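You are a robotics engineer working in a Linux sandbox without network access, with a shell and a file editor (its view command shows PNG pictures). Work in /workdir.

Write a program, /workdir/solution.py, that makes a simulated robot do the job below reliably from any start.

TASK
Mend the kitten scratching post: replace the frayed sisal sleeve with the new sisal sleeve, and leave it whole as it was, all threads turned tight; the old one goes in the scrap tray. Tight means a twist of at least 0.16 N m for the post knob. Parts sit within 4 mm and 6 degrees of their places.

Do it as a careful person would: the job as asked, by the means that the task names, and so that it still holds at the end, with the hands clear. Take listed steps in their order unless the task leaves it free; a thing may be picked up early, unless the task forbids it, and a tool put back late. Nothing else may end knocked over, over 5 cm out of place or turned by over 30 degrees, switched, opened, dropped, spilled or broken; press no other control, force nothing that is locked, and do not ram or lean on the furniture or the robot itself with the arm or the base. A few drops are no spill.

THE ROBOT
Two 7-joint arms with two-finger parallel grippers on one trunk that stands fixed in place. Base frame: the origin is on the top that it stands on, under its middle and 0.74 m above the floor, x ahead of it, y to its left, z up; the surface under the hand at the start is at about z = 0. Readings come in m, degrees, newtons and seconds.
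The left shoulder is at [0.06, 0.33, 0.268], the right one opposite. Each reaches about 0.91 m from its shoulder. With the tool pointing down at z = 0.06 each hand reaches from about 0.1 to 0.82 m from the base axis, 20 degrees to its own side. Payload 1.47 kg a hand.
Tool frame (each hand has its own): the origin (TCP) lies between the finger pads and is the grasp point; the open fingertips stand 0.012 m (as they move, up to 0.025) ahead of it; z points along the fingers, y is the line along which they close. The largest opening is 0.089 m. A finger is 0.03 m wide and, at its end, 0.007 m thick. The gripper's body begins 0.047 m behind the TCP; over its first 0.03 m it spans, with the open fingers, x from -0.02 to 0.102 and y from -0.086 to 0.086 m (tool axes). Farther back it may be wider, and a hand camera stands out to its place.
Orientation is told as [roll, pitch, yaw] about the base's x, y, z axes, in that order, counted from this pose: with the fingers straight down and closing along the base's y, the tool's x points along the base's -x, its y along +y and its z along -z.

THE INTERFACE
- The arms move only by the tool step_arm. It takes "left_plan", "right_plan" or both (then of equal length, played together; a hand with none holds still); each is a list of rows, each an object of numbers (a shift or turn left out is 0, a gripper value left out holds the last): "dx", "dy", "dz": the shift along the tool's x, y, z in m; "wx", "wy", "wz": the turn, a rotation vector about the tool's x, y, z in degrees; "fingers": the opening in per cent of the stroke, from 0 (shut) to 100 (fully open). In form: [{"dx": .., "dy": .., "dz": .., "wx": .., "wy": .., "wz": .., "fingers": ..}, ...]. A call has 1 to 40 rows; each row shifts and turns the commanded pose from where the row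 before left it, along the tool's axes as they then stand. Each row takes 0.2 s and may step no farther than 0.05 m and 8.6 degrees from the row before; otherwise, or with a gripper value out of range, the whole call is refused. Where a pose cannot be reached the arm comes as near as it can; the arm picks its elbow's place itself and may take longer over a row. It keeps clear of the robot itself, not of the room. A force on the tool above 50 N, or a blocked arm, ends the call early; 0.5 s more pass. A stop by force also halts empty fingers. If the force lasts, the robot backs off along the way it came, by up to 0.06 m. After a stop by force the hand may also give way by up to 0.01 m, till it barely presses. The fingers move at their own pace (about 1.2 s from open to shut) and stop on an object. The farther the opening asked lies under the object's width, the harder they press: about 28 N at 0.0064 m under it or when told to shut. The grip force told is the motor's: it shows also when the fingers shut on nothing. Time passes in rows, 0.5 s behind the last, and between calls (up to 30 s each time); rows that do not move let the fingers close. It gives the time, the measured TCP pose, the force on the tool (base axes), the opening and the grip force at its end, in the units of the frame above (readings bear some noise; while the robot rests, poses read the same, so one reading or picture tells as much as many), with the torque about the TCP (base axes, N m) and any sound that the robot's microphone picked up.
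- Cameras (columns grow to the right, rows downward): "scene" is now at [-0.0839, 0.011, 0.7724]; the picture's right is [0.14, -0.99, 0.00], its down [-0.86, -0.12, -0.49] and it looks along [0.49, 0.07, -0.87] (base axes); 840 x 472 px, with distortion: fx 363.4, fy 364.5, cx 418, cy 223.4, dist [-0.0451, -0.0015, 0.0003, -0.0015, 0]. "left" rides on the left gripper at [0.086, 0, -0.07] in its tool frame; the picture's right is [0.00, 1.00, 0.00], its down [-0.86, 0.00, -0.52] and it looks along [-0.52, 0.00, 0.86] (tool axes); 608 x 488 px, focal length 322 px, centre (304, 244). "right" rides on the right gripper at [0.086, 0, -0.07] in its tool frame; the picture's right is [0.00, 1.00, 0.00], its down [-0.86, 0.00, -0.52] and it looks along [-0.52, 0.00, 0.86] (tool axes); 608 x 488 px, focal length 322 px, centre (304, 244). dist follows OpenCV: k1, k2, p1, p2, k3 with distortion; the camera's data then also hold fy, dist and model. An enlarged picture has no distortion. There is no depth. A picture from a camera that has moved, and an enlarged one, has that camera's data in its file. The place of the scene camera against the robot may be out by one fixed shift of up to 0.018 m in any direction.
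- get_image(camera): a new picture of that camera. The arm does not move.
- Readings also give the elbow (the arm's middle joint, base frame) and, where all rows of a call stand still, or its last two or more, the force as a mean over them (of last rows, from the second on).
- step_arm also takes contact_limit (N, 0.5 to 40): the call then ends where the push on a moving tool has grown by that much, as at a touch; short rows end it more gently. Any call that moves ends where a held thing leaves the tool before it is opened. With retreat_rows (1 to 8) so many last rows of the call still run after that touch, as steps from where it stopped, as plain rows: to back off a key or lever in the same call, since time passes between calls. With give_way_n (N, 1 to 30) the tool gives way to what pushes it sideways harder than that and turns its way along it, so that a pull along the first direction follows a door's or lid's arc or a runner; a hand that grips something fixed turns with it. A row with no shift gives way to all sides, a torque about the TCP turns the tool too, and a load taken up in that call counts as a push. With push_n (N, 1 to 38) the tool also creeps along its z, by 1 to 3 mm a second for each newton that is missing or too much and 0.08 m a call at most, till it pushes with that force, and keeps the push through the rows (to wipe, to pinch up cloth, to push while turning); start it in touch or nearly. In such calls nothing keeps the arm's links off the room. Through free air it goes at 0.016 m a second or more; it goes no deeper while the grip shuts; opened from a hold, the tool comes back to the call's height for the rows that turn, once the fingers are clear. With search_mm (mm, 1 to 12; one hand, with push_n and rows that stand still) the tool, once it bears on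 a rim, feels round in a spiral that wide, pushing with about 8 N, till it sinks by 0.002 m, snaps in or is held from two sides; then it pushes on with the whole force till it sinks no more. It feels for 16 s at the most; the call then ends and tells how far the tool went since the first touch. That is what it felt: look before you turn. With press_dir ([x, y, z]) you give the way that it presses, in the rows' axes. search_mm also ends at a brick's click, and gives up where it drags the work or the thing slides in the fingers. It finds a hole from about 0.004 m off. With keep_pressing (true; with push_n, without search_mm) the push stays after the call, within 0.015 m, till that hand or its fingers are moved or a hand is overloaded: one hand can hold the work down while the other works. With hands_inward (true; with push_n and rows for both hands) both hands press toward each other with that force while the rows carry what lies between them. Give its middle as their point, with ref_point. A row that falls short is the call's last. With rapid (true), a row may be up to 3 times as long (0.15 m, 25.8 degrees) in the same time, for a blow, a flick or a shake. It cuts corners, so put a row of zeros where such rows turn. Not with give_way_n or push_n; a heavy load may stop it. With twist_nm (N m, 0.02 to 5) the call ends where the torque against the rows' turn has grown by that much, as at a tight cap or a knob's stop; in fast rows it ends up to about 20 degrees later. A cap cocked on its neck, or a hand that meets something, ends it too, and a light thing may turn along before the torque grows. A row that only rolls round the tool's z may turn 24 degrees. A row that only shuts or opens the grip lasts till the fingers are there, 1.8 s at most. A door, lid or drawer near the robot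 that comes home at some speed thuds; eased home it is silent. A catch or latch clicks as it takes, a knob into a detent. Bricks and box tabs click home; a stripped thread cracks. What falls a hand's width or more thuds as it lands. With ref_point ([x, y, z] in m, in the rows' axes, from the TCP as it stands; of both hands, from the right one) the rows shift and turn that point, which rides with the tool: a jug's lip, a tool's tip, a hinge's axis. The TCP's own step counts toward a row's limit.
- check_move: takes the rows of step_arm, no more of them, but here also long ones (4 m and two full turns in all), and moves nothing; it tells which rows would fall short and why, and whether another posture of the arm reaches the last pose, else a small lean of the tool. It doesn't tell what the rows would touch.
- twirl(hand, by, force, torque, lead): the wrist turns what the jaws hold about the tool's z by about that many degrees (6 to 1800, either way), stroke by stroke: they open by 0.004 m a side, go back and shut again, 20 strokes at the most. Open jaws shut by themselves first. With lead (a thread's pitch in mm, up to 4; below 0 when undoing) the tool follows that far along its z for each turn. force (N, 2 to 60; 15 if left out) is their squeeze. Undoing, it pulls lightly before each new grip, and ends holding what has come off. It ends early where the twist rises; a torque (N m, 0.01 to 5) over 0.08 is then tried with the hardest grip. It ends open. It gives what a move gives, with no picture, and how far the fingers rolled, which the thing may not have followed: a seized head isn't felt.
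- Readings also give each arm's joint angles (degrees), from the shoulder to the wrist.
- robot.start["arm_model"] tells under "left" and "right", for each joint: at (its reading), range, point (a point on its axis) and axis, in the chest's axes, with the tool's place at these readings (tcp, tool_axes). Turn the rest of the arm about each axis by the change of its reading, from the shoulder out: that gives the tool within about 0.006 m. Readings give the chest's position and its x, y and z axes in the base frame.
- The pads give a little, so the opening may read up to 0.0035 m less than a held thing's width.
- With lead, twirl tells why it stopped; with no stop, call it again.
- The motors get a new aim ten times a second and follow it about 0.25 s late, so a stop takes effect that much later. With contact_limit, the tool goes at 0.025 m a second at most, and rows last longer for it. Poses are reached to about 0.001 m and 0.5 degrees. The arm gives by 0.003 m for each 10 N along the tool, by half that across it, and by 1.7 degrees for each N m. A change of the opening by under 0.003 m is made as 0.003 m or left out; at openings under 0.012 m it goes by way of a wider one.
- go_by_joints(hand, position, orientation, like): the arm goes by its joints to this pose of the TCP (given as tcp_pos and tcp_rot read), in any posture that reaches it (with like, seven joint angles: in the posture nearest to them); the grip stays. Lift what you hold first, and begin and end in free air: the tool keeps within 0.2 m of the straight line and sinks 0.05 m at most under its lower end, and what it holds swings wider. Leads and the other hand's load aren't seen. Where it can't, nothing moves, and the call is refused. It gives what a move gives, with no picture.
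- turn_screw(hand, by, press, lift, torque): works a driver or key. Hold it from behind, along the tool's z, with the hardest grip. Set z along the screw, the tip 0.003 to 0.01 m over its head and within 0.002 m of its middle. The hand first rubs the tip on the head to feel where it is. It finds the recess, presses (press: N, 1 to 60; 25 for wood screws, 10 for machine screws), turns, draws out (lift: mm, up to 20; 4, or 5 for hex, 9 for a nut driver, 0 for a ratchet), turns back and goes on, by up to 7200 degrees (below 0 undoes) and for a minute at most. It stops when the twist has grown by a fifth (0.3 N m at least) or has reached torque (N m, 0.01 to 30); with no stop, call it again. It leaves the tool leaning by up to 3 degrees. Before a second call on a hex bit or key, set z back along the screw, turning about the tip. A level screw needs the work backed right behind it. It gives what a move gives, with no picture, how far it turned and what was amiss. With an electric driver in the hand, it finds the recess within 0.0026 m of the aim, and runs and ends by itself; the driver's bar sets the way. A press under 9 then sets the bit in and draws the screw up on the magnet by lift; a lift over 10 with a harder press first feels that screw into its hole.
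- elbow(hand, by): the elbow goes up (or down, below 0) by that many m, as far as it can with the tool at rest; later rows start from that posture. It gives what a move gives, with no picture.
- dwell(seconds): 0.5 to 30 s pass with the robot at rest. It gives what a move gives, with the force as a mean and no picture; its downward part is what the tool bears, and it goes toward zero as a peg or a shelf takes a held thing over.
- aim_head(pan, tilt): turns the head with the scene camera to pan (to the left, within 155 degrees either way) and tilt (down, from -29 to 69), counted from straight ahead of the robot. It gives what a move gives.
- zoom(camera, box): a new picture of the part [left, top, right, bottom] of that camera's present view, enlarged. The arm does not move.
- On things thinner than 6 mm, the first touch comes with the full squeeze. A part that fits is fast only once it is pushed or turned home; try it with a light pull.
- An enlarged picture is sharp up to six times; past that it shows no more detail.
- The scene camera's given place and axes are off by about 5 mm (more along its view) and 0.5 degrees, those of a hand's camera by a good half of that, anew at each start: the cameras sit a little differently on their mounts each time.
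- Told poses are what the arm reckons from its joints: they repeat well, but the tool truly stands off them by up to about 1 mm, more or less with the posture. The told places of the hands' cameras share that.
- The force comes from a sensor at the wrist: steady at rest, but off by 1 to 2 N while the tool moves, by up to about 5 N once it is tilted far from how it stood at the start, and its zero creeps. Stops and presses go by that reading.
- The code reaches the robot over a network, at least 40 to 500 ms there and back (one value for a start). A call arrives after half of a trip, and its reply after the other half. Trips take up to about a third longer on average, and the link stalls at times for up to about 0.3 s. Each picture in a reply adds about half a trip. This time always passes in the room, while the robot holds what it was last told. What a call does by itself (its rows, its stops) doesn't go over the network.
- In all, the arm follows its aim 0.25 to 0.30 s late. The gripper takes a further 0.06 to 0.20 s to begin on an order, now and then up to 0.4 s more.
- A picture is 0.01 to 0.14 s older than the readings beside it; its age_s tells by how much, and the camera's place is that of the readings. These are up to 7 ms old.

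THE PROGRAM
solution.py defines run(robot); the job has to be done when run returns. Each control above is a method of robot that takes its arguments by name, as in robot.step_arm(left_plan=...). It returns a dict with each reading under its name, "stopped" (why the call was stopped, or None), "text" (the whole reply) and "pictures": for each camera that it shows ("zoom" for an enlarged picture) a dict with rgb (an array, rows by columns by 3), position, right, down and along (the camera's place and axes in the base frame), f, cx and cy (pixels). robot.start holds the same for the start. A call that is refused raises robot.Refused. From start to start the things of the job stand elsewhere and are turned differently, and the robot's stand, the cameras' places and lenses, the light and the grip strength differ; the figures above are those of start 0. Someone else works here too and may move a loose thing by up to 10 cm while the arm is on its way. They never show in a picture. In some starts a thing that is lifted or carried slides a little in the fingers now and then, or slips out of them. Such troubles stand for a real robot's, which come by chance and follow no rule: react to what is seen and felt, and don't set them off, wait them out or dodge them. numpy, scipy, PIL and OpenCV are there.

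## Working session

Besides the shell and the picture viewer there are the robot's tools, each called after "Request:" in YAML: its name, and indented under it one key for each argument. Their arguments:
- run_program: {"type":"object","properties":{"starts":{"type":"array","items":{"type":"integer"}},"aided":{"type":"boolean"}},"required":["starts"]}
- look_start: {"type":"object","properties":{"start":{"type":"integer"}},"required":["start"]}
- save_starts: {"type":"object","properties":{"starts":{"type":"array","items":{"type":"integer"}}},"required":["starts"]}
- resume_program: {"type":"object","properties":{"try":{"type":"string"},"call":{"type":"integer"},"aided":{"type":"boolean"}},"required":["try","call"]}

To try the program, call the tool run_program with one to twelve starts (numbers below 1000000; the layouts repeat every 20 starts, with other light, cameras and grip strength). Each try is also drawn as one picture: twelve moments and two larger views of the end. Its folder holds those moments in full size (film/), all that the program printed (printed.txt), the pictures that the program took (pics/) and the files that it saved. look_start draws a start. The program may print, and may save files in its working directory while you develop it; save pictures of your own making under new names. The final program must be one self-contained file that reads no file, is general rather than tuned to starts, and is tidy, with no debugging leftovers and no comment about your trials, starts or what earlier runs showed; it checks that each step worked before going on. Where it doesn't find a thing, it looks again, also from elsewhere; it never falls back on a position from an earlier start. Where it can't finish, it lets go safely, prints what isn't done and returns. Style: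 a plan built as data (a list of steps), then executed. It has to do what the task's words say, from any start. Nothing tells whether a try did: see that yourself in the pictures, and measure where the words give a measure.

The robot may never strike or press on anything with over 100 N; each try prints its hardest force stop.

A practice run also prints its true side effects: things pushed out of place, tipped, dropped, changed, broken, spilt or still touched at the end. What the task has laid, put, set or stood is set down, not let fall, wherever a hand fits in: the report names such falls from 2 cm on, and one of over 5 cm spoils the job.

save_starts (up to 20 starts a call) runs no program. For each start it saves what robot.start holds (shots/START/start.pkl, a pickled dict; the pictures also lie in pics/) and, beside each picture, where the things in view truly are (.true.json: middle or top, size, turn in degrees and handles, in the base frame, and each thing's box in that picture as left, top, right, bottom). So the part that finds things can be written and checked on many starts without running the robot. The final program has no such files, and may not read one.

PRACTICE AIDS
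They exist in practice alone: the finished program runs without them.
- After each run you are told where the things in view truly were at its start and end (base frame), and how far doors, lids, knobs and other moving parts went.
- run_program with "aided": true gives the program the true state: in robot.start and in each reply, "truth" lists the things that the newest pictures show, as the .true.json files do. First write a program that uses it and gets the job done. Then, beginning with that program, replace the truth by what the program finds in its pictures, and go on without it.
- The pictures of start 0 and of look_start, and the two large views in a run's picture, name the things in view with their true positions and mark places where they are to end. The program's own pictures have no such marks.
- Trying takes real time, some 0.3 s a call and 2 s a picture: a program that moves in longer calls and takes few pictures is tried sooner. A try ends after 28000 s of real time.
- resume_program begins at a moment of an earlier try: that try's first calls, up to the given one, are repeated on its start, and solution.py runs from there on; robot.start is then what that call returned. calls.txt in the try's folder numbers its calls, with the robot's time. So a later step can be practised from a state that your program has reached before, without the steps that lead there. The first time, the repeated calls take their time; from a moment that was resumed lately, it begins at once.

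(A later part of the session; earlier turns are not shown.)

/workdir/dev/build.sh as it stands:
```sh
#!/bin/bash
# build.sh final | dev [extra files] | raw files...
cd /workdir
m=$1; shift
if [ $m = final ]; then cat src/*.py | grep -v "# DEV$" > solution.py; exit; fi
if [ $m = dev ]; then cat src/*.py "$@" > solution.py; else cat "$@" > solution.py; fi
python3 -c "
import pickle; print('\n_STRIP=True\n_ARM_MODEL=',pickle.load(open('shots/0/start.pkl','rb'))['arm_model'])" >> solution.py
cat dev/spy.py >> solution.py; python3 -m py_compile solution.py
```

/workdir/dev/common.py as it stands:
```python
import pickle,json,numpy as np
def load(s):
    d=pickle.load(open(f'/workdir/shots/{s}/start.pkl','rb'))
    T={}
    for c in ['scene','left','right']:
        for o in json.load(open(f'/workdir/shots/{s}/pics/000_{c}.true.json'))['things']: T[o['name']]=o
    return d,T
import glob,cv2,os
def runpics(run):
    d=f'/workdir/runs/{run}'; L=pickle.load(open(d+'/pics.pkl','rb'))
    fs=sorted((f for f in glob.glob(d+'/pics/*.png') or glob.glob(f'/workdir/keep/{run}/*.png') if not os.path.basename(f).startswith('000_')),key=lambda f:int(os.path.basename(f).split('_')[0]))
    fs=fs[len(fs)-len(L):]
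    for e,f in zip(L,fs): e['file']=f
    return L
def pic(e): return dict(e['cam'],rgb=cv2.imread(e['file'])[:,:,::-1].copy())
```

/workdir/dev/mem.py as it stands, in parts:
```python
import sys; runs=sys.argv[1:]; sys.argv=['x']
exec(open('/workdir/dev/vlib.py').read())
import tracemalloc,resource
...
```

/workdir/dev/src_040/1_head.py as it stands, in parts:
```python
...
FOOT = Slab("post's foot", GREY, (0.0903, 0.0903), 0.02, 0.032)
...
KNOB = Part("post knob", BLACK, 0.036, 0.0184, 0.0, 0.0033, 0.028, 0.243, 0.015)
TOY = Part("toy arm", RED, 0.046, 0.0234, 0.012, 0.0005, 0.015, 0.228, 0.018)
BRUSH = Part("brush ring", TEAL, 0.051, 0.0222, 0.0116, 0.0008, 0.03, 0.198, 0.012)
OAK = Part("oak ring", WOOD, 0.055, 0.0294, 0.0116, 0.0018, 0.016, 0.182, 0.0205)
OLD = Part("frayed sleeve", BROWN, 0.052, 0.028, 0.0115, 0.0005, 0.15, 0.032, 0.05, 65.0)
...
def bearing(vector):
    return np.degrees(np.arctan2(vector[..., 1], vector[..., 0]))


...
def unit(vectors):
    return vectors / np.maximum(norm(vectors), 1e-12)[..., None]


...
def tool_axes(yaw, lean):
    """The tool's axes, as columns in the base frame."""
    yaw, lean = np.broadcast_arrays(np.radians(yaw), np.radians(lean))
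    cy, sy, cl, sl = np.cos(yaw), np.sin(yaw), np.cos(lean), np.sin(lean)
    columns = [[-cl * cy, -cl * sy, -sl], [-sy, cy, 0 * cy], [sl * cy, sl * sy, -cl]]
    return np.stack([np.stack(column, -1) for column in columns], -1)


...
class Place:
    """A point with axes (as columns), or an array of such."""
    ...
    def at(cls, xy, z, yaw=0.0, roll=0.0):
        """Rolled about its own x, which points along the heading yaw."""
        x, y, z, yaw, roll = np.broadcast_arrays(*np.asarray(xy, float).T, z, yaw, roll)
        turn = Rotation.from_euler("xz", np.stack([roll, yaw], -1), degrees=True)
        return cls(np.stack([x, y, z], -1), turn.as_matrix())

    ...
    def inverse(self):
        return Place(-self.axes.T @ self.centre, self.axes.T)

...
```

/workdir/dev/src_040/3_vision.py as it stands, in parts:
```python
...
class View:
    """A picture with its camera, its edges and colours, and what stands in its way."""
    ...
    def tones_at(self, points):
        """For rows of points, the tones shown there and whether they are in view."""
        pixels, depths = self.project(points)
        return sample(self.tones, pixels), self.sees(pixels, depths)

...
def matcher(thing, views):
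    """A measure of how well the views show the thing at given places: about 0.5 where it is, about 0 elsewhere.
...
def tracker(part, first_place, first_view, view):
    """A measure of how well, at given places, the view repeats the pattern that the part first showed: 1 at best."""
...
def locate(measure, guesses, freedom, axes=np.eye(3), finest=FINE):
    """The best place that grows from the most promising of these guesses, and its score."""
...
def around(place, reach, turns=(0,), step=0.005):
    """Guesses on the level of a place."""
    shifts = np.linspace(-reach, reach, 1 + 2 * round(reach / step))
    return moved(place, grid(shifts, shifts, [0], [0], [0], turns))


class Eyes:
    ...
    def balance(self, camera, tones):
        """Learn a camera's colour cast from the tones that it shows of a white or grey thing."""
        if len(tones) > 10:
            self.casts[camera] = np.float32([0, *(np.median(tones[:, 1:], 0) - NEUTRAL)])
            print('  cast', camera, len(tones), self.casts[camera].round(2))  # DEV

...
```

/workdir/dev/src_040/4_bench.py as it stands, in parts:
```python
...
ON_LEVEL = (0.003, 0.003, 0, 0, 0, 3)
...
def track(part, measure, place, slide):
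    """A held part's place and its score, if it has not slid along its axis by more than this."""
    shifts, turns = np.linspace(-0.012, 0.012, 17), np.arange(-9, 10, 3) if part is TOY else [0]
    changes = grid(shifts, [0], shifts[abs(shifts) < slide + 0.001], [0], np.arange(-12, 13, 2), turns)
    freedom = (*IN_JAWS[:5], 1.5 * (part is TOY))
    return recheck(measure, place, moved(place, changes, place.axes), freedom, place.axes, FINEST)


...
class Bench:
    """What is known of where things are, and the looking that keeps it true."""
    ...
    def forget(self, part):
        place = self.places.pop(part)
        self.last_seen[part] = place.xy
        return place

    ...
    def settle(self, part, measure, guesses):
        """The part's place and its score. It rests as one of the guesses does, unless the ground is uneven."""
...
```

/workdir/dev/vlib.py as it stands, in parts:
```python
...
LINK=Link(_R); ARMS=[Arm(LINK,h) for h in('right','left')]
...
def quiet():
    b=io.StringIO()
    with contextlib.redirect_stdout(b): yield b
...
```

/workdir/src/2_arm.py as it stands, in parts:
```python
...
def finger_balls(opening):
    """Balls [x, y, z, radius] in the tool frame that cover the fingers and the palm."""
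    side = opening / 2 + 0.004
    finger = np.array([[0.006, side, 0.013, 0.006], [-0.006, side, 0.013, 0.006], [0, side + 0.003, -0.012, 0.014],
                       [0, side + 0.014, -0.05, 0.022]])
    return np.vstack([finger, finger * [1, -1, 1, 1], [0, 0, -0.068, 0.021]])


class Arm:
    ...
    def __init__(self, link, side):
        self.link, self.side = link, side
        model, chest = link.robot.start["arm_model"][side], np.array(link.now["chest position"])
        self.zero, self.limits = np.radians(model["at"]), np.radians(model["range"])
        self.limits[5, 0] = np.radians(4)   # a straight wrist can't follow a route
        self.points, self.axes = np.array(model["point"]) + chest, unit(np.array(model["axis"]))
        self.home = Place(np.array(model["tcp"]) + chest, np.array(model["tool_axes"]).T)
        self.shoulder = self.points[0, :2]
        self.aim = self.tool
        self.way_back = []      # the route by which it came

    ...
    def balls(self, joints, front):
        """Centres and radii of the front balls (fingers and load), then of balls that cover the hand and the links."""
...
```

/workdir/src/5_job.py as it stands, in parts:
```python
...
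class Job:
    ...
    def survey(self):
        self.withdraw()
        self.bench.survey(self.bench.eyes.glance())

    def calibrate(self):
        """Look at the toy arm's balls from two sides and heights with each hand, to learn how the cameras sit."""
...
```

View /tmp/m.png

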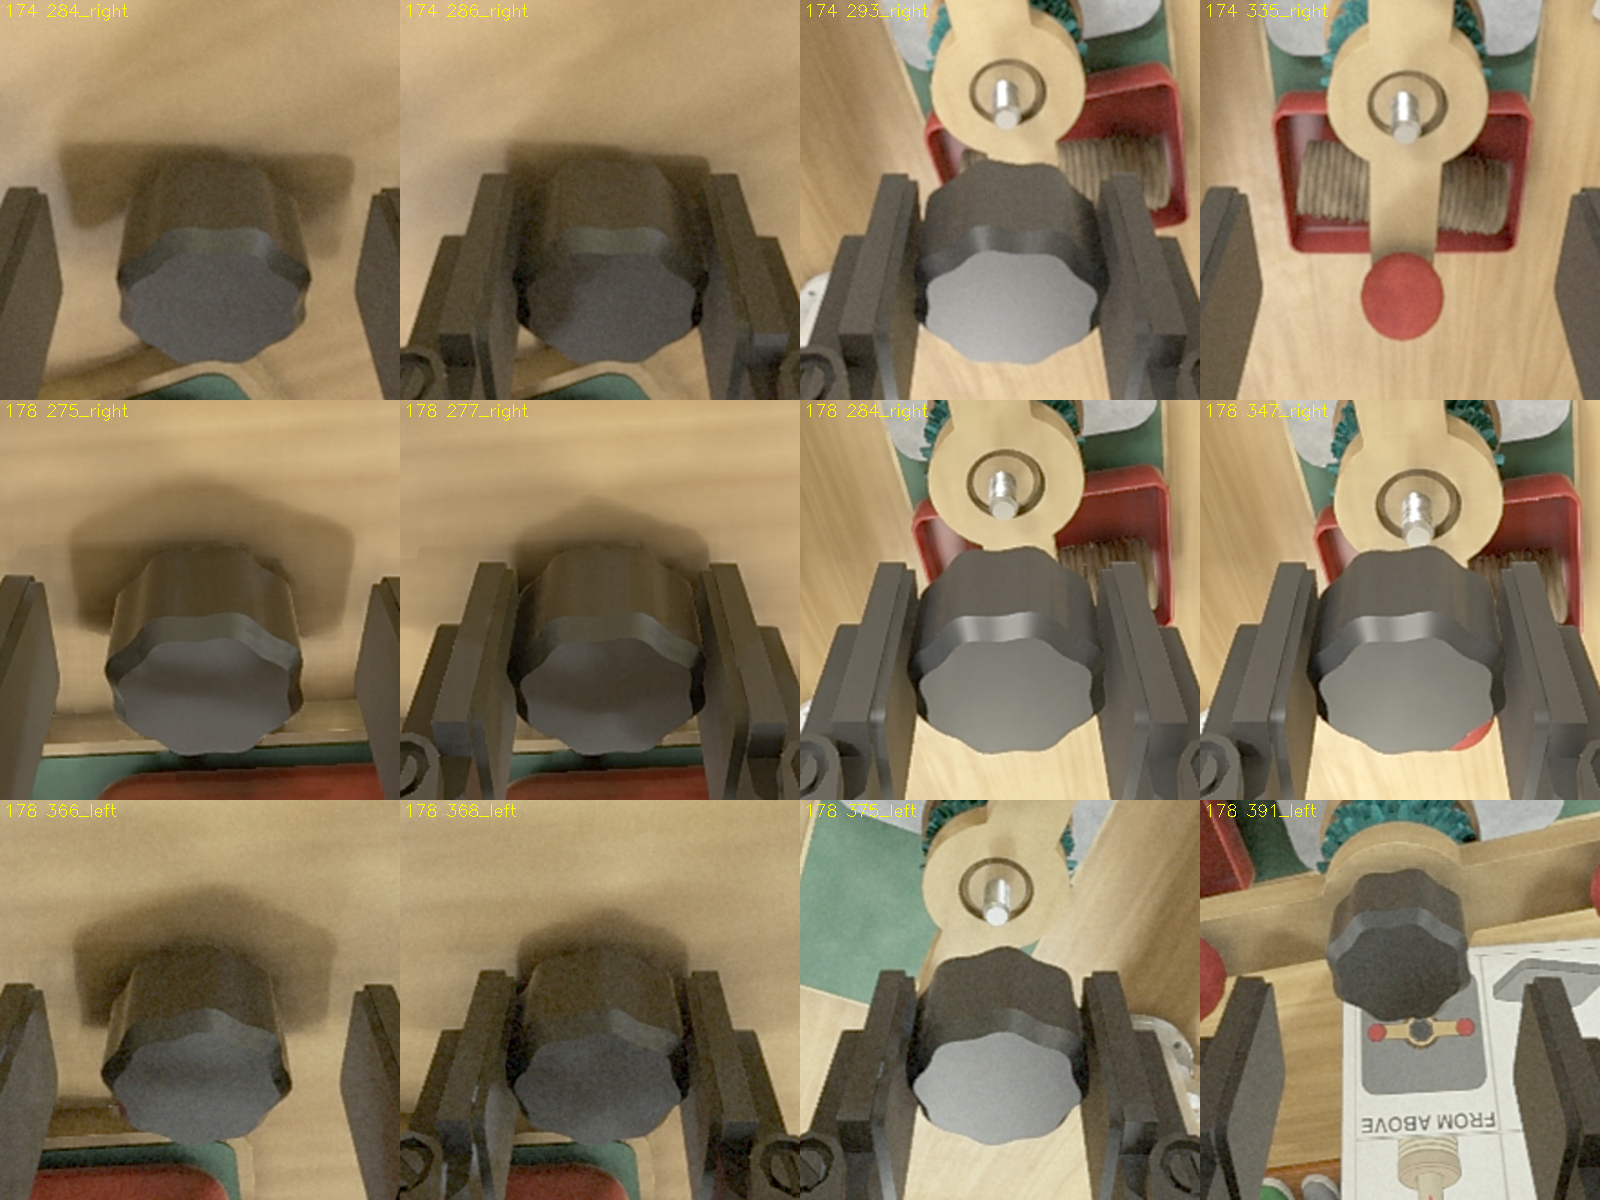

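```bash
cd /workdir && cat > dev/klib.py <<'E'
# offline vision on the pics/ folder of a final (no readings) run
exec(open('/workdir/dev/vlib.py').read())
import json,os
CAM=Place(np.array([.086,0,-.07]),np.column_stack([[0,1,0],unit(np.array([-.857,0,-.515])),unit(np.array([-.515,0,.857]))]))
class FA:
    def __init__(s,a): s.side,s.shoulder,s.b,s.tool=a.side,a.shoulder,np.array([[0,0,-9,.01]]),None
    def body(s): return s.b
class Off:
    def __init__(s,d):
        s.d=d; s.A={a.side:FA(a) for a in ARMS}; s.b=b=Bench(LINK,list(s.A.values())); s.names=sorted(f[:-4] for f in os.listdir(d) if f.endswith('png') and not f.startswith('000'))
        n=s.names; z=next(i for i,x in enumerate(n) if 'zoom' in x); e=next(i for i in range(z,len(n)) if 'scene' in n[i])
        with quiet():
            v=s.view(n[0]); white=np.array([[*a.shoulder,z_] for a in ARMS for z_ in np.linspace(.05,.3,30)]); t,_=v.tones_at(white[None]); b.eyes.balance('scene',t[t[...,0]>0])
            b.survey(v); s.cal=[s.view(x) for x in n[z:e]]; b.calibrate(s.cal)
    def view(s,name,w=.089):
        p=json.load(open(f'{s.d}/{name}.json')); im=cv2.imread(f'{s.d}/{name}.png'); p['rgb']=im[:,:,::-1]; cam=name.split('_')[1].replace('zoom','scene')
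        for a in s.A.values(): a.b=np.array([[0,0,-9,.01]])
        tool=None
        if cam in s.A:
            tool=s.A[cam].tool=Place(np.array(p['position']),np.column_stack([p[k] for k in('right','down','along')]))@CAM.inverse(); s.A[cam].b=tool.balls(finger_balls(w))
        v=View(cam,p,s.b.eyes); v.tool,v.im=tool,im; return v
E
python3 - <<'E'
exec(open('/workdir/dev/klib.py').read())
st=load(0)[0]; p=st['pictures']['right']; c=ARMS[0].tool.inverse()@Place(np.array(p['position']),np.column_stack([p[k] for k in('right','down','along')])); print(np.round(c.centre,4),np.round(c.axes,4).tolist())
for s,sets,truth in (('174',[('281_right','286_right','288_right','291_right')],(.291,.019)),('178',[('272_right','277_right','279_right','282_right','347_right'),('362_left','368_left','370_left','373_left')],(.29,.071))):
    o=Off(f'/workdir/keep/044_start{s}'); b=o.b; print(s,'post',np.round(b.places[FOOT].xy*1000,1),'true end',truth)
    b.forget(KNOB)
    for over,shut,*later in sets:
        v=o.view(over,.064); m=b.matcher(KNOB,[v])
        with quiet(): pl,sc=b.settle(KNOB,m,around(Place.at(v.tool.xy,.014),.015,[0]))
        f=o.view(shut,.036); g=Place((f.tool.inverse()@pl).centre*[1,0,1],tool_axes(0.,0.).T); first=(f.tool@g,f)
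        print(' confirm',np.round(1000*(f.tool.inverse()@pl).centre,1),round(sc,2))
        for n in later:
            v=o.view(n,.036); print('  ',n,'tool',np.round(1000*v.tool.centre,1),'tilt',np.round(180-v.tool.tilt,1),end=' ')
            p2,sc=track(KNOB,tracker(KNOB,*first,v),v.tool@g,.012); g=v.tool.inverse()@p2
E
```

```text
[ 0.086 -0.    -0.069] [[-0.0019, -0.8558, -0.5174], [1.0, -0.0026, 0.0006], [-0.0019, -0.5174, 0.8558]]
174 post [290.   20.1] true end (0.291, 0.019)
 confirm [ 0.2  1.2 13.7] 0.38
   288_right tool [ 426.  -267.4   89.9] tilt 0.0   recheck 0.63 0.64 1.3 -0.0 -0.6 | -0.0 -1.9 -0.0
   291_right tool [289.1  20.  322.4] tilt 0.0   recheck 0.42 0.43 0.4 0.0 -0.0 | -0.0 -1.4 0.0
178 post [289.5  69.8] true end (0.29, 0.071)
 confirm [ 0.5  0.1 14. ] 0.41
   279_right tool [424.  -90.1  90.5] tilt 0.6   recheck 0.65 0.68 4.3 -0.0 -3.4 | 0.0 -2.4 -0.0
   282_right tool [289.3  70.2 321.3] tilt 0.6   recheck 0.39 0.41 1.5 -0.0 -1.6 | -0.0 0.1 0.0
   347_right tool [285.6  69.5 307. ] tilt 0.5   recheck 0.37 0.41 5.1 -0.0 -4.4 | 0.0 -2.8 -0.0
 confirm [ 0.3 -0.6 15.7] 0.33
   370_left tool [ 424.2 -195.6   91.1] tilt 0.0   recheck 0.57 0.58 0.7 0.0 -0.9 | 0.0 -0.5 0.0
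   373_left tool [289.   68.9 324.7] tilt 0.7   recheck 0.42 0.44 0.8 0.0 -0.8 | 0.0 -1.4 0.0
```

```bash
cd /workdir && cat > solution.py <<'E'
def run(robot):
    s=robot.start
    for k in ('t','right_tcp_pos','right_tcp_rot','right_width','right_grasp_force','right_wrist_force','stopped'): print(k,s.get(k))
    r=robot.get_image(camera='right')
    for t in r.get('truth',[]):
        if t['name'] in('post knob','toy arm','kitten post foot'): print(t)
    robot.zoom(camera='scene',box=[370,220,450,300])
E
```

```text
(no output)
```

Request:
resume_program:
  try: "044_start174"
  call: 302
  aided: true

```text
start 174: the program ran to its end; ended at 893 s after 2 calls; force stops 0; side effects: claw knob is still touched; picture: runs/045_start174/film.png
truly, at the start (base frame, m): new sisal sleeve middle [0.313, 0.162, 0.085], turned -73.0 degrees; oak ring middle [0.29, 0.02, 0.19], turned -90.0 degrees; grooming brush ring middle [0.29, 0.02, 0.213], turned -90.0 degrees; toy arm middle [0.29, 0.02, 0.248], turned -90.0 degrees; post knob middle [0.29, 0.02, 0.257], turned -90.0 degrees; frayed sisal sleeve middle [0.29, 0.02, 0.107], turned -90.0 degrees; scrap tray inside top [0.29, -0.178, 0.014], turned -90.0 degrees; scratching post leaflet middle [0.562, 0.132, 0.133], turned -103.0 degrees; kitten post foot middle [0.29, 0.02, 0.133], turned -90.0 degrees; mending board middle [0.29, 0.02, 0.005], turned -90.0 degrees
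truly, at the end (base frame, m): new sisal sleeve middle [0.291, 0.019, 0.107], turned 1.0 degrees; oak ring middle [0.291, 0.019, 0.19], turned -21.0 degrees; grooming brush ring middle [0.291, 0.019, 0.213], turned -117.0 degrees; toy arm middle [0.291, 0.02, 0.248], turned -92.0 degrees; post knob middle [0.293, 0.022, 0.271], turned 71.0 degrees; frayed sisal sleeve middle [0.29, -0.177, 0.04], turned -98.0 degrees; kitten post foot middle [0.29, 0.02, 0.133], turned -90.0 degrees; mending board middle [0.29, 0.02, 0.005], turned -90.0 degrees; scrap tray middle [0.29, -0.178, 0.026], turned -90.0 degrees; scratching post leaflet middle [0.562, 0.132, 0.133], turned -103.0 degrees
t 891.2
right_tcp_pos [0.2921, 0.0209, 0.2854]
right_tcp_rot [-0.2, 4.7, -103.5]
right_width 0.0377
right_grasp_force 27.5
right_wrist_force [-0.5, -0.1, 0.4]
stopped stopped in row 6 (right hand): the force on the tool changed by as much as was asked; the commanded pose now lies on the row's line, as far along as the tool got
{'name': 'toy arm', 'centre': [0.291, 0.02, 0.248], 'size': [0.16, 0.046, 0.04], 'yaw': -92.0, 'tilt': 0, 'foot_top_z': [0.228, 0.268]}
{'name': 'post knob', 'centre': [0.293, 0.022, 0.271], 'size': [0.038, 0.038, 0.028], 'yaw': 71.0, 'tilt': 4, 'foot_top_z': [0.255, 0.287]}
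{'name': 'kitten post foot', 'centre': [0.29, 0.02, 0.133], 'size': [0.18, 0.18, 0.246], 'yaw': -90.0, 'tilt': 0, 'foot_top_z': [0.01, 0.257]}
```

```bash
cd /workdir && bash dev/build.sh final && sed -i 's/\[.086,0,-.07\]/[.086,0,-.0695]/; s/-.857,0,-.515/-.856,0,-.517/; s/-.515,0,.857/-.517,0,.856/' dev/klib.py && cat > dev/v_knob0.py <<'E'
exec(open('/workdir/dev/klib.py').read())
S=[]
for d in sorted(glob.glob('/workdir/keep/03[1-9]*')+glob.glob('/workdir/keep/04[34]*')+glob.glob('/workdir/runs/03[5-8]*/pics')):
    try: o=Off(d)
    except Exception as e: print(d,repr(e)[:50]); continue
    b=o.b; n=o.names; post=b.places[FOOT]
    for p in (KNOB,TOY,BRUSH,OAK,OLD): b.forget(p)
    def tz(x):
        if 'scene' in x or 'zoom' in x: return 9
        p=json.load(open(f'{d}/{x}.json')); return (Place(np.array(p['position']),np.column_stack([p[k] for k in('right','down','along')]))@CAM.inverse()).z
    Z=[tz(x) for x in n]
    for i in range(len(n)-5):
        if .09<Z[i]<.12 and Z[i+1]<.035 and Z[i+2]<.035 and .06<Z[i+3]<.15 and .3<Z[i+4]<.35:
            v=o.view(n[i],.07); R=[]
            for p in (KNOB,TOY,BRUSH,OAK):
                R.append((*locate(b.matcher(p,[v]),around(Place.at(v.tool.xy,p.height/2,v.tool.yaw),.012,[0]),ON_LEVEL),p))
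            pl,sc,p=max(R,key=lambda r:r[1])
            S.append(dict(d=d,part=p.name,names=n[i:i+5],place=(pl.centre,pl.axes),post=(post.centre,post.axes),mounts={k:(m.centre,m.axes) for k,m in b.eyes.mounts.items()},casts=b.eyes.casts))
pickle.dump(S,open('/workdir/dev/held.pkl','wb'))
from collections import Counter; print(Counter(s['part'] for s in S),len({s['d'] for s in S}))
E
ls keep | sed 's/_.*//' | uniq -c | paste -s; ls -d runs/*/pics | sed 's/_.*//' | uniq -c | paste -s; timeout 570 python3 dev/v_knob0.py
```

```text
      8 028	      8 029	     12 030	     12 031	      3 032	      1 034	     12 035	      4 038	      1 040	      1 043	      2 044
      1 runs/024	      8 runs/028	      8 runs/029	     12 runs/030	     12 runs/031	      3 runs/032	      1 runs/033	      1 runs/034	     12 runs/035	     12 runs/036	      1 runs/037	      4 runs/038	      8 runs/044	      1 runs/045
```

```bash
cd /workdir && sed -i "s#glob.glob('/workdir/runs/03\[5-8\]\*/pics')#glob.glob('/workdir/runs/036*/pics')+[x for x in glob.glob('/workdir/runs/044*/pics') if '174' not in x and '178' not in x]#" dev/v_knob0.py && sed -i "s#^for d in sorted(\(.*\)):#K=int(sys.argv[1])\nfor d in sorted(\1)[K::2]:#; s#'/workdir/dev/held.pkl'#f'/workdir/dev/held{K}.pkl'#" dev/v_knob0.py && export OMP_NUM_THREADS=1 && (python3 dev/v_knob0.py 0 & python3 dev/v_knob0.py 1; wait)
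```

```text
/workdir/keep/031_start113 FileNotFoundError(2, 'No such file or directory')
/workdir/keep/031_start115 FileNotFoundError(2, 'No such file or directory')
/workdir/keep/031_start117 FileNotFoundError(2, 'No such file or directory')
/workdir/keep/031_start119 FileNotFoundError(2, 'No such file or directory')
/workdir/keep/031_start121 FileNotFoundError(2, 'No such file or directory')
/workdir/keep/031_start123 FileNotFoundError(2, 'No such file or directory')
/workdir/keep/032_start116 FileNotFoundError(2, 'No such file or directory')
/workdir/keep/034_start116 StopIteration()
/workdir/keep/035_start102 FileNotFoundError(2, 'No such file or directory')
/workdir/keep/035_start115 FileNotFoundError(2, 'No such file or directory')
/workdir/keep/035_start120 FileNotFoundError(2, 'No such file or directory')
/workdir/keep/035_start13 FileNotFoundError(2, 'No such file or directory')
/workdir/keep/035_start5 FileNotFoundError(2, 'No such file or directory')
/workdir/keep/035_start7 FileNotFoundError(2, 'No such file or directory')
/workdir/keep/038_start125 FileNotFoundError(2, 'No such file or directory')
/workdir/keep/038_start135 FileNotFoundError(2, 'No such file or directory')
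Counter({'oak ring': 10, 'brush ring': 10, 'toy arm': 10, 'post knob': 10}) 10
/workdir/keep/031_start112 FileNotFoundError(2, 'No such file or directory')
/workdir/keep/031_start114 FileNotFoundError(2, 'No such file or directory')
/workdir/keep/031_start116 FileNotFoundError(2, 'No such file or directory')
/workdir/keep/031_start118 FileNotFoundError(2, 'No such file or directory')
/workdir/keep/031_start120 FileNotFoundError(2, 'No such file or directory')
/workdir/keep/031_start122 FileNotFoundError(2, 'No such file or directory')
/workdir/keep/032_start115 FileNotFoundError(2, 'No such file or directory')
/workdir/keep/032_start123 FileNotFoundError(2, 'No such file or directory')
/workdir/keep/035_start0 FileNotFoundError(2, 'No such file or directory')
/workdir/keep/035_start105 FileNotFoundError(2, 'No such file or directory')
/workdir/keep/035_start116 FileNotFoundError(2, 'No such file or directory')
/workdir/keep/035_start123 FileNotFoundError(2, 'No such file or directory')
/workdir/keep/035_start23 FileNotFoundError(2, 'No such file or directory')
/workdir/keep/035_start6 FileNotFoundError(2, 'No such file or directory')
/workdir/keep/038_start116 FileNotFoundError(2, 'No such file or directory')
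/workdir/keep/038_start129 FileNotFoundError(2, 'No such file or directory')
Counter({'post knob': 12, 'oak ring': 11, 'brush ring': 10, 'toy arm': 10}) 10
```

```bash
cd /workdir && ls runs/031_start112/pics | wc -l; ls runs/035_start6/pics | wc -l; cp dev/held0.pkl dev/held2.pkl; cp dev/held1.pkl dev/held3.pkl; sed -i "s#^for d in sorted(.*)\[K::2\]:#for d in sorted(glob.glob('/workdir/runs/03[158]*/pics'))[K::2]:#" dev/v_knob0.py && export OMP_NUM_THREADS=1 && (python3 dev/v_knob0.py 0 & python3 dev/v_knob0.py 1; wait) | cut -c1-110 | tail -8
```

```text
198
200
Counter({'toy arm': 14, 'post knob': 14, 'oak ring': 13, 'brush ring': 13}) 13
Counter({'oak ring': 16, 'post knob': 15, 'brush ring': 14, 'toy arm': 14}) 14
```

```bash
cd /workdir && cat >> dev/klib.py <<'E'
PARTS={p.name:p for p in (KNOB,TOY,BRUSH,OAK)}
def samples(part):
    for s in sorted((s for k in range(4) for s in pickle.load(open(f'/workdir/dev/held{k}.pkl','rb'))),key=lambda s:s['d'].split('/')[3]):
        if s['part']!=part.name: continue
        o=Off.__new__(Off); o.d=s['d']; o.A={a.side:FA(a) for a in ARMS}; o.b=b=Bench(LINK,list(o.A.values()))
        b.eyes.mounts={k:Place(*m) for k,m in s['mounts'].items()}; b.eyes.casts=s['casts']; b.places[FOOT]=Place(*s['post'])
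        f,up,over=[o.view(n,part.width+.001) for n in s['names'][2:]]; pl=Place(*s['place'])
        turn=pl.yaw-(bearing(f.tool.axes[:,1])-90) if part is TOY else 0
        g=Place((f.tool.inverse()@pl).centre*[1,0,1],tool_axes(0.,0.).T@Place.at((0,0),0,turn).axes)
        yield s['d'].split('/')[3].replace('_start','/')+s['names'][0][4],o,g,f,up,over
E
cat > dev/v_knob1.py <<'E'
exec(open('/workdir/dev/klib.py').read())
for part in (KNOB,OAK,BRUSH,TOY):
    R=[]
    for name,o,g,f,up,over in samples(part):
        for v in (up,over):
            with quiet() as b: track(part,tracker(part,f.tool@g,f,v),v.tool@g,.012)
            t=b.getvalue().split(); R.append((float(t[2])-float(t[1]),name,' '.join(t[1:4]+t[5:6]+t[8:9])))
    R.sort(reverse=True); print(part.name,len(R),[f'{r[1]} {r[2]}' for r in R if r[0]>.055])
E
timeout 570 python3 dev/v_knob1.py
```

```text
post knob 102 ['031/117r 0.60 0.68 1.7 -0.6 -2.6', '031/118r 0.46 0.52 4.8 -3.8 -2.2', '036/131l 0.68 0.74 1.1 -1.2 -0.4', '036/124l 0.51 0.57 1.5 -0.8 -2.8']
oak ring 100 ['044/179r 0.33 0.51 1.4 -0.1 0.5']
brush ring 94 ['044/179l 0.29 0.47 -1.3 -0.0 0.8']
toy arm 96 ['035/116r 0.19 0.74 -0.4 -0.5 0.9', '038/116l 0.23 0.77 -0.6 0.3 0.6', '044/176l 0.26 0.75 -0.1 -0.3 -0.9', '036/129l 0.78 0.91 0.2 0.5 0.5', '044/172r 0.83 0.94 -0.2 0.1 0.7', '036/134r 0.87 0.98 0.1 0.4 0.4', '036/134r 0.74 0.85 0.2 0.4 0.3', '036/129l 0.87 0.97 0.2 0.5 0.3', '031/119r 0.67 0.77 0.3 0.3 -0.1', '031/118r 0.73 0.83 0.3 0.3 0.3', '044/176l 0.82 0.91 -0.7 -0.2 0.3', '044/179l 0.86 0.95 -0.0 0.1 0.5', '044/172r 0.68 0.77 -0.1 -0.1 0.6', '036/128r 0.87 0.96 0.6 1.0 0.2', '036/128r 0.75 0.84 0.5 0.6 0.1', '036/127l 0.79 0.88 -0.4 -0.2 0.3', '035/23l 0.85 0.94 -0.4 0.3 0.2', '035/13l 0.87 0.96 -0.6 -0.1 0.3', '035/102l 0.73 0.82 0.0 0.1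 0.5', '031/118r 0.87 0.96 0.2 0.2 0.4', '031/115l 0.81 0.90 -0.2 0.1 0.3', '035/7l 0.85 0.93 -0.0 0.0 0.5', '035/116r 0.84 0.92 -0.2 -0.1 0.6', '044/179l 0.89 0.97 -0.1 0.1 0.4', '044/177r 0.79 0.87 0.2 0.2 0.8', '044/173l 0.90 0.98 -0.7 -0.4 0.3', '036/132r 0.80 0.88 -0.1 -0.0 0.1', '036/124l 0.76 0.84 0.0 0.3 0.5', '035/7l 0.92 1.00 -0.0 0.0 0.5', '035/23l 0.93 1.01 -0.2 0.2 0.1', '031/115l 0.88 0.96 -0.1 0.2 0.2', '031/115l 0.87 0.95 -0.2 0.1 0.2', '044/178r 0.74 0.81 0.5 0.4 -0.2', '044/175l 0.86 0.93 -0.6 -0.4 0.7', '043/164l 0.82 0.89 -0.1 0.1 0.3', '036/133l 0.72 0.79 -0.0 0.1 0.5', '036/126r 0.69 0.76 -0.3 0.1 0.5', '036/124l 0.83 0.90 -0.0 0.2 0.5', '035/123l 0.85 0.92 0.1 0.7 0.5', '035/102l 0.86 0.93 -0.1 -0.0 0.5', '044/175l 0.81 0.88 -0.6 -0.4 0.8', '036/132r 0.63 0.70 0.0 0.0 0.2', '036/127l 0.88 0.95 -0.4 -0.2 0.4', '035/5r 0.75 0.82 -0.2 -0.1 0.4', '035/13l 0.77 0.84 -0.4 0.1 0.2', '035/0r 0.89 0.96 -0.2 0.0 0.4', '031/119r 0.87 0.94 0.3 0.4 -0.0', '031/112r 0.68 0.75 0.2 0.3 0.1', '044/177r 0.70 0.76 0.3 0.2 0.6', '044/173l 0.74 0.80 -0.6 -0.1 0.4', '038/129l 0.75 0.81 0.0 0.4 0.4', '038/116l 0.84 0.90 -0.0 0.8 -0.1', '035/5r 0.87 0.93 -0.4 -0.4 0.4', '031/117r 0.86 0.92 -0.2 -0.1 0.3', '031/115l 0.72 0.78 -0.1 0.5 0.3', '031/114r 0.85 0.91 -0.3 -0.2 0.2', '031/112r 0.86 0.92 0.1 0.1 0.2', '043/164l 0.90 0.96 -0.1 0.1 0.3', '038/135r 0.78 0.84 0.0 -0.1 0.5', '036/126r 0.79 0.85 -0.2 0.0 0.4', '036/125r 0.65 0.71 0.4 -0.2 -0.5']
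```

```bash
cd /workdir && ls src dev | head -150 && wc -l src/*
```

```text
dev:
aided_job.py
build.sh
c.sh
carry_test.py
common.py
droploop.py
droprun.py
drops.py
ed.py
ed2.py
eps.py
ev.sh
ev2.py
ev3.py
fake.py
fakeall.sh
fakewhy.py
final_031.py
final_035.py
final_036.py
final_039.py
final_040.py
final_043.py
held0.pkl
held1.pkl
held2.pkl
held3.pkl
keep.sh
kin0.py
klib.py
lg.sh
lib0.py
ln.sh
marks.py
mem.py
mont.py
mounts.pkl
nw.py
parks.py
probes.py
r_eps.py
replay.py
setup_018_start11.pkl
setup_018_start19.pkl
setup_018_start4.pkl
setup_018_start7.pkl
setup_019_start21.pkl
setup_019_start23.pkl
setup_019_start25.pkl
setup_019_start27.pkl
setup_019_start28.pkl
setup_019_start30.pkl
setup_019_start32.pkl
setup_019_start33.pkl
setup_019_start34.pkl
setup_019_start36.pkl
setup_019_start37.pkl
setup_019_start38.pkl
setup_020_start0.pkl
setup_020_start12.pkl
setup_020_start14.pkl
setup_020_start19.pkl
setup_020_start3.pkl
setup_020_start4.pkl
setup_020_start7.pkl
setup_020_start9.pkl
setups
sh2.py
show.py
sm.sh
spy.py
src_021
src_022
src_029
src_033
src_039
src_040
src_old
st.sh
stress.py
study.py
t1.py
tight.py
topview.py
trap.py
truth_bench.py
v_bench.py
v_calib.py
v_cast.py
v_colours.py
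v_confirm.py
v_eps.py
v_hand.py
v_knob0.py
v_knob1.py
v_reach.py
v_review.py
v_search2.py
v_survey.py
vlib.py
w_eps.py
why.py

src:
1_head.py
2_arm.py
3_vision.py
4_bench.py
5_job.py
   253 src/1_head.py
   270 src/2_arm.py
   418 src/3_vision.py
   407 src/4_bench.py
   704 src/5_job.py
  2052 total
```

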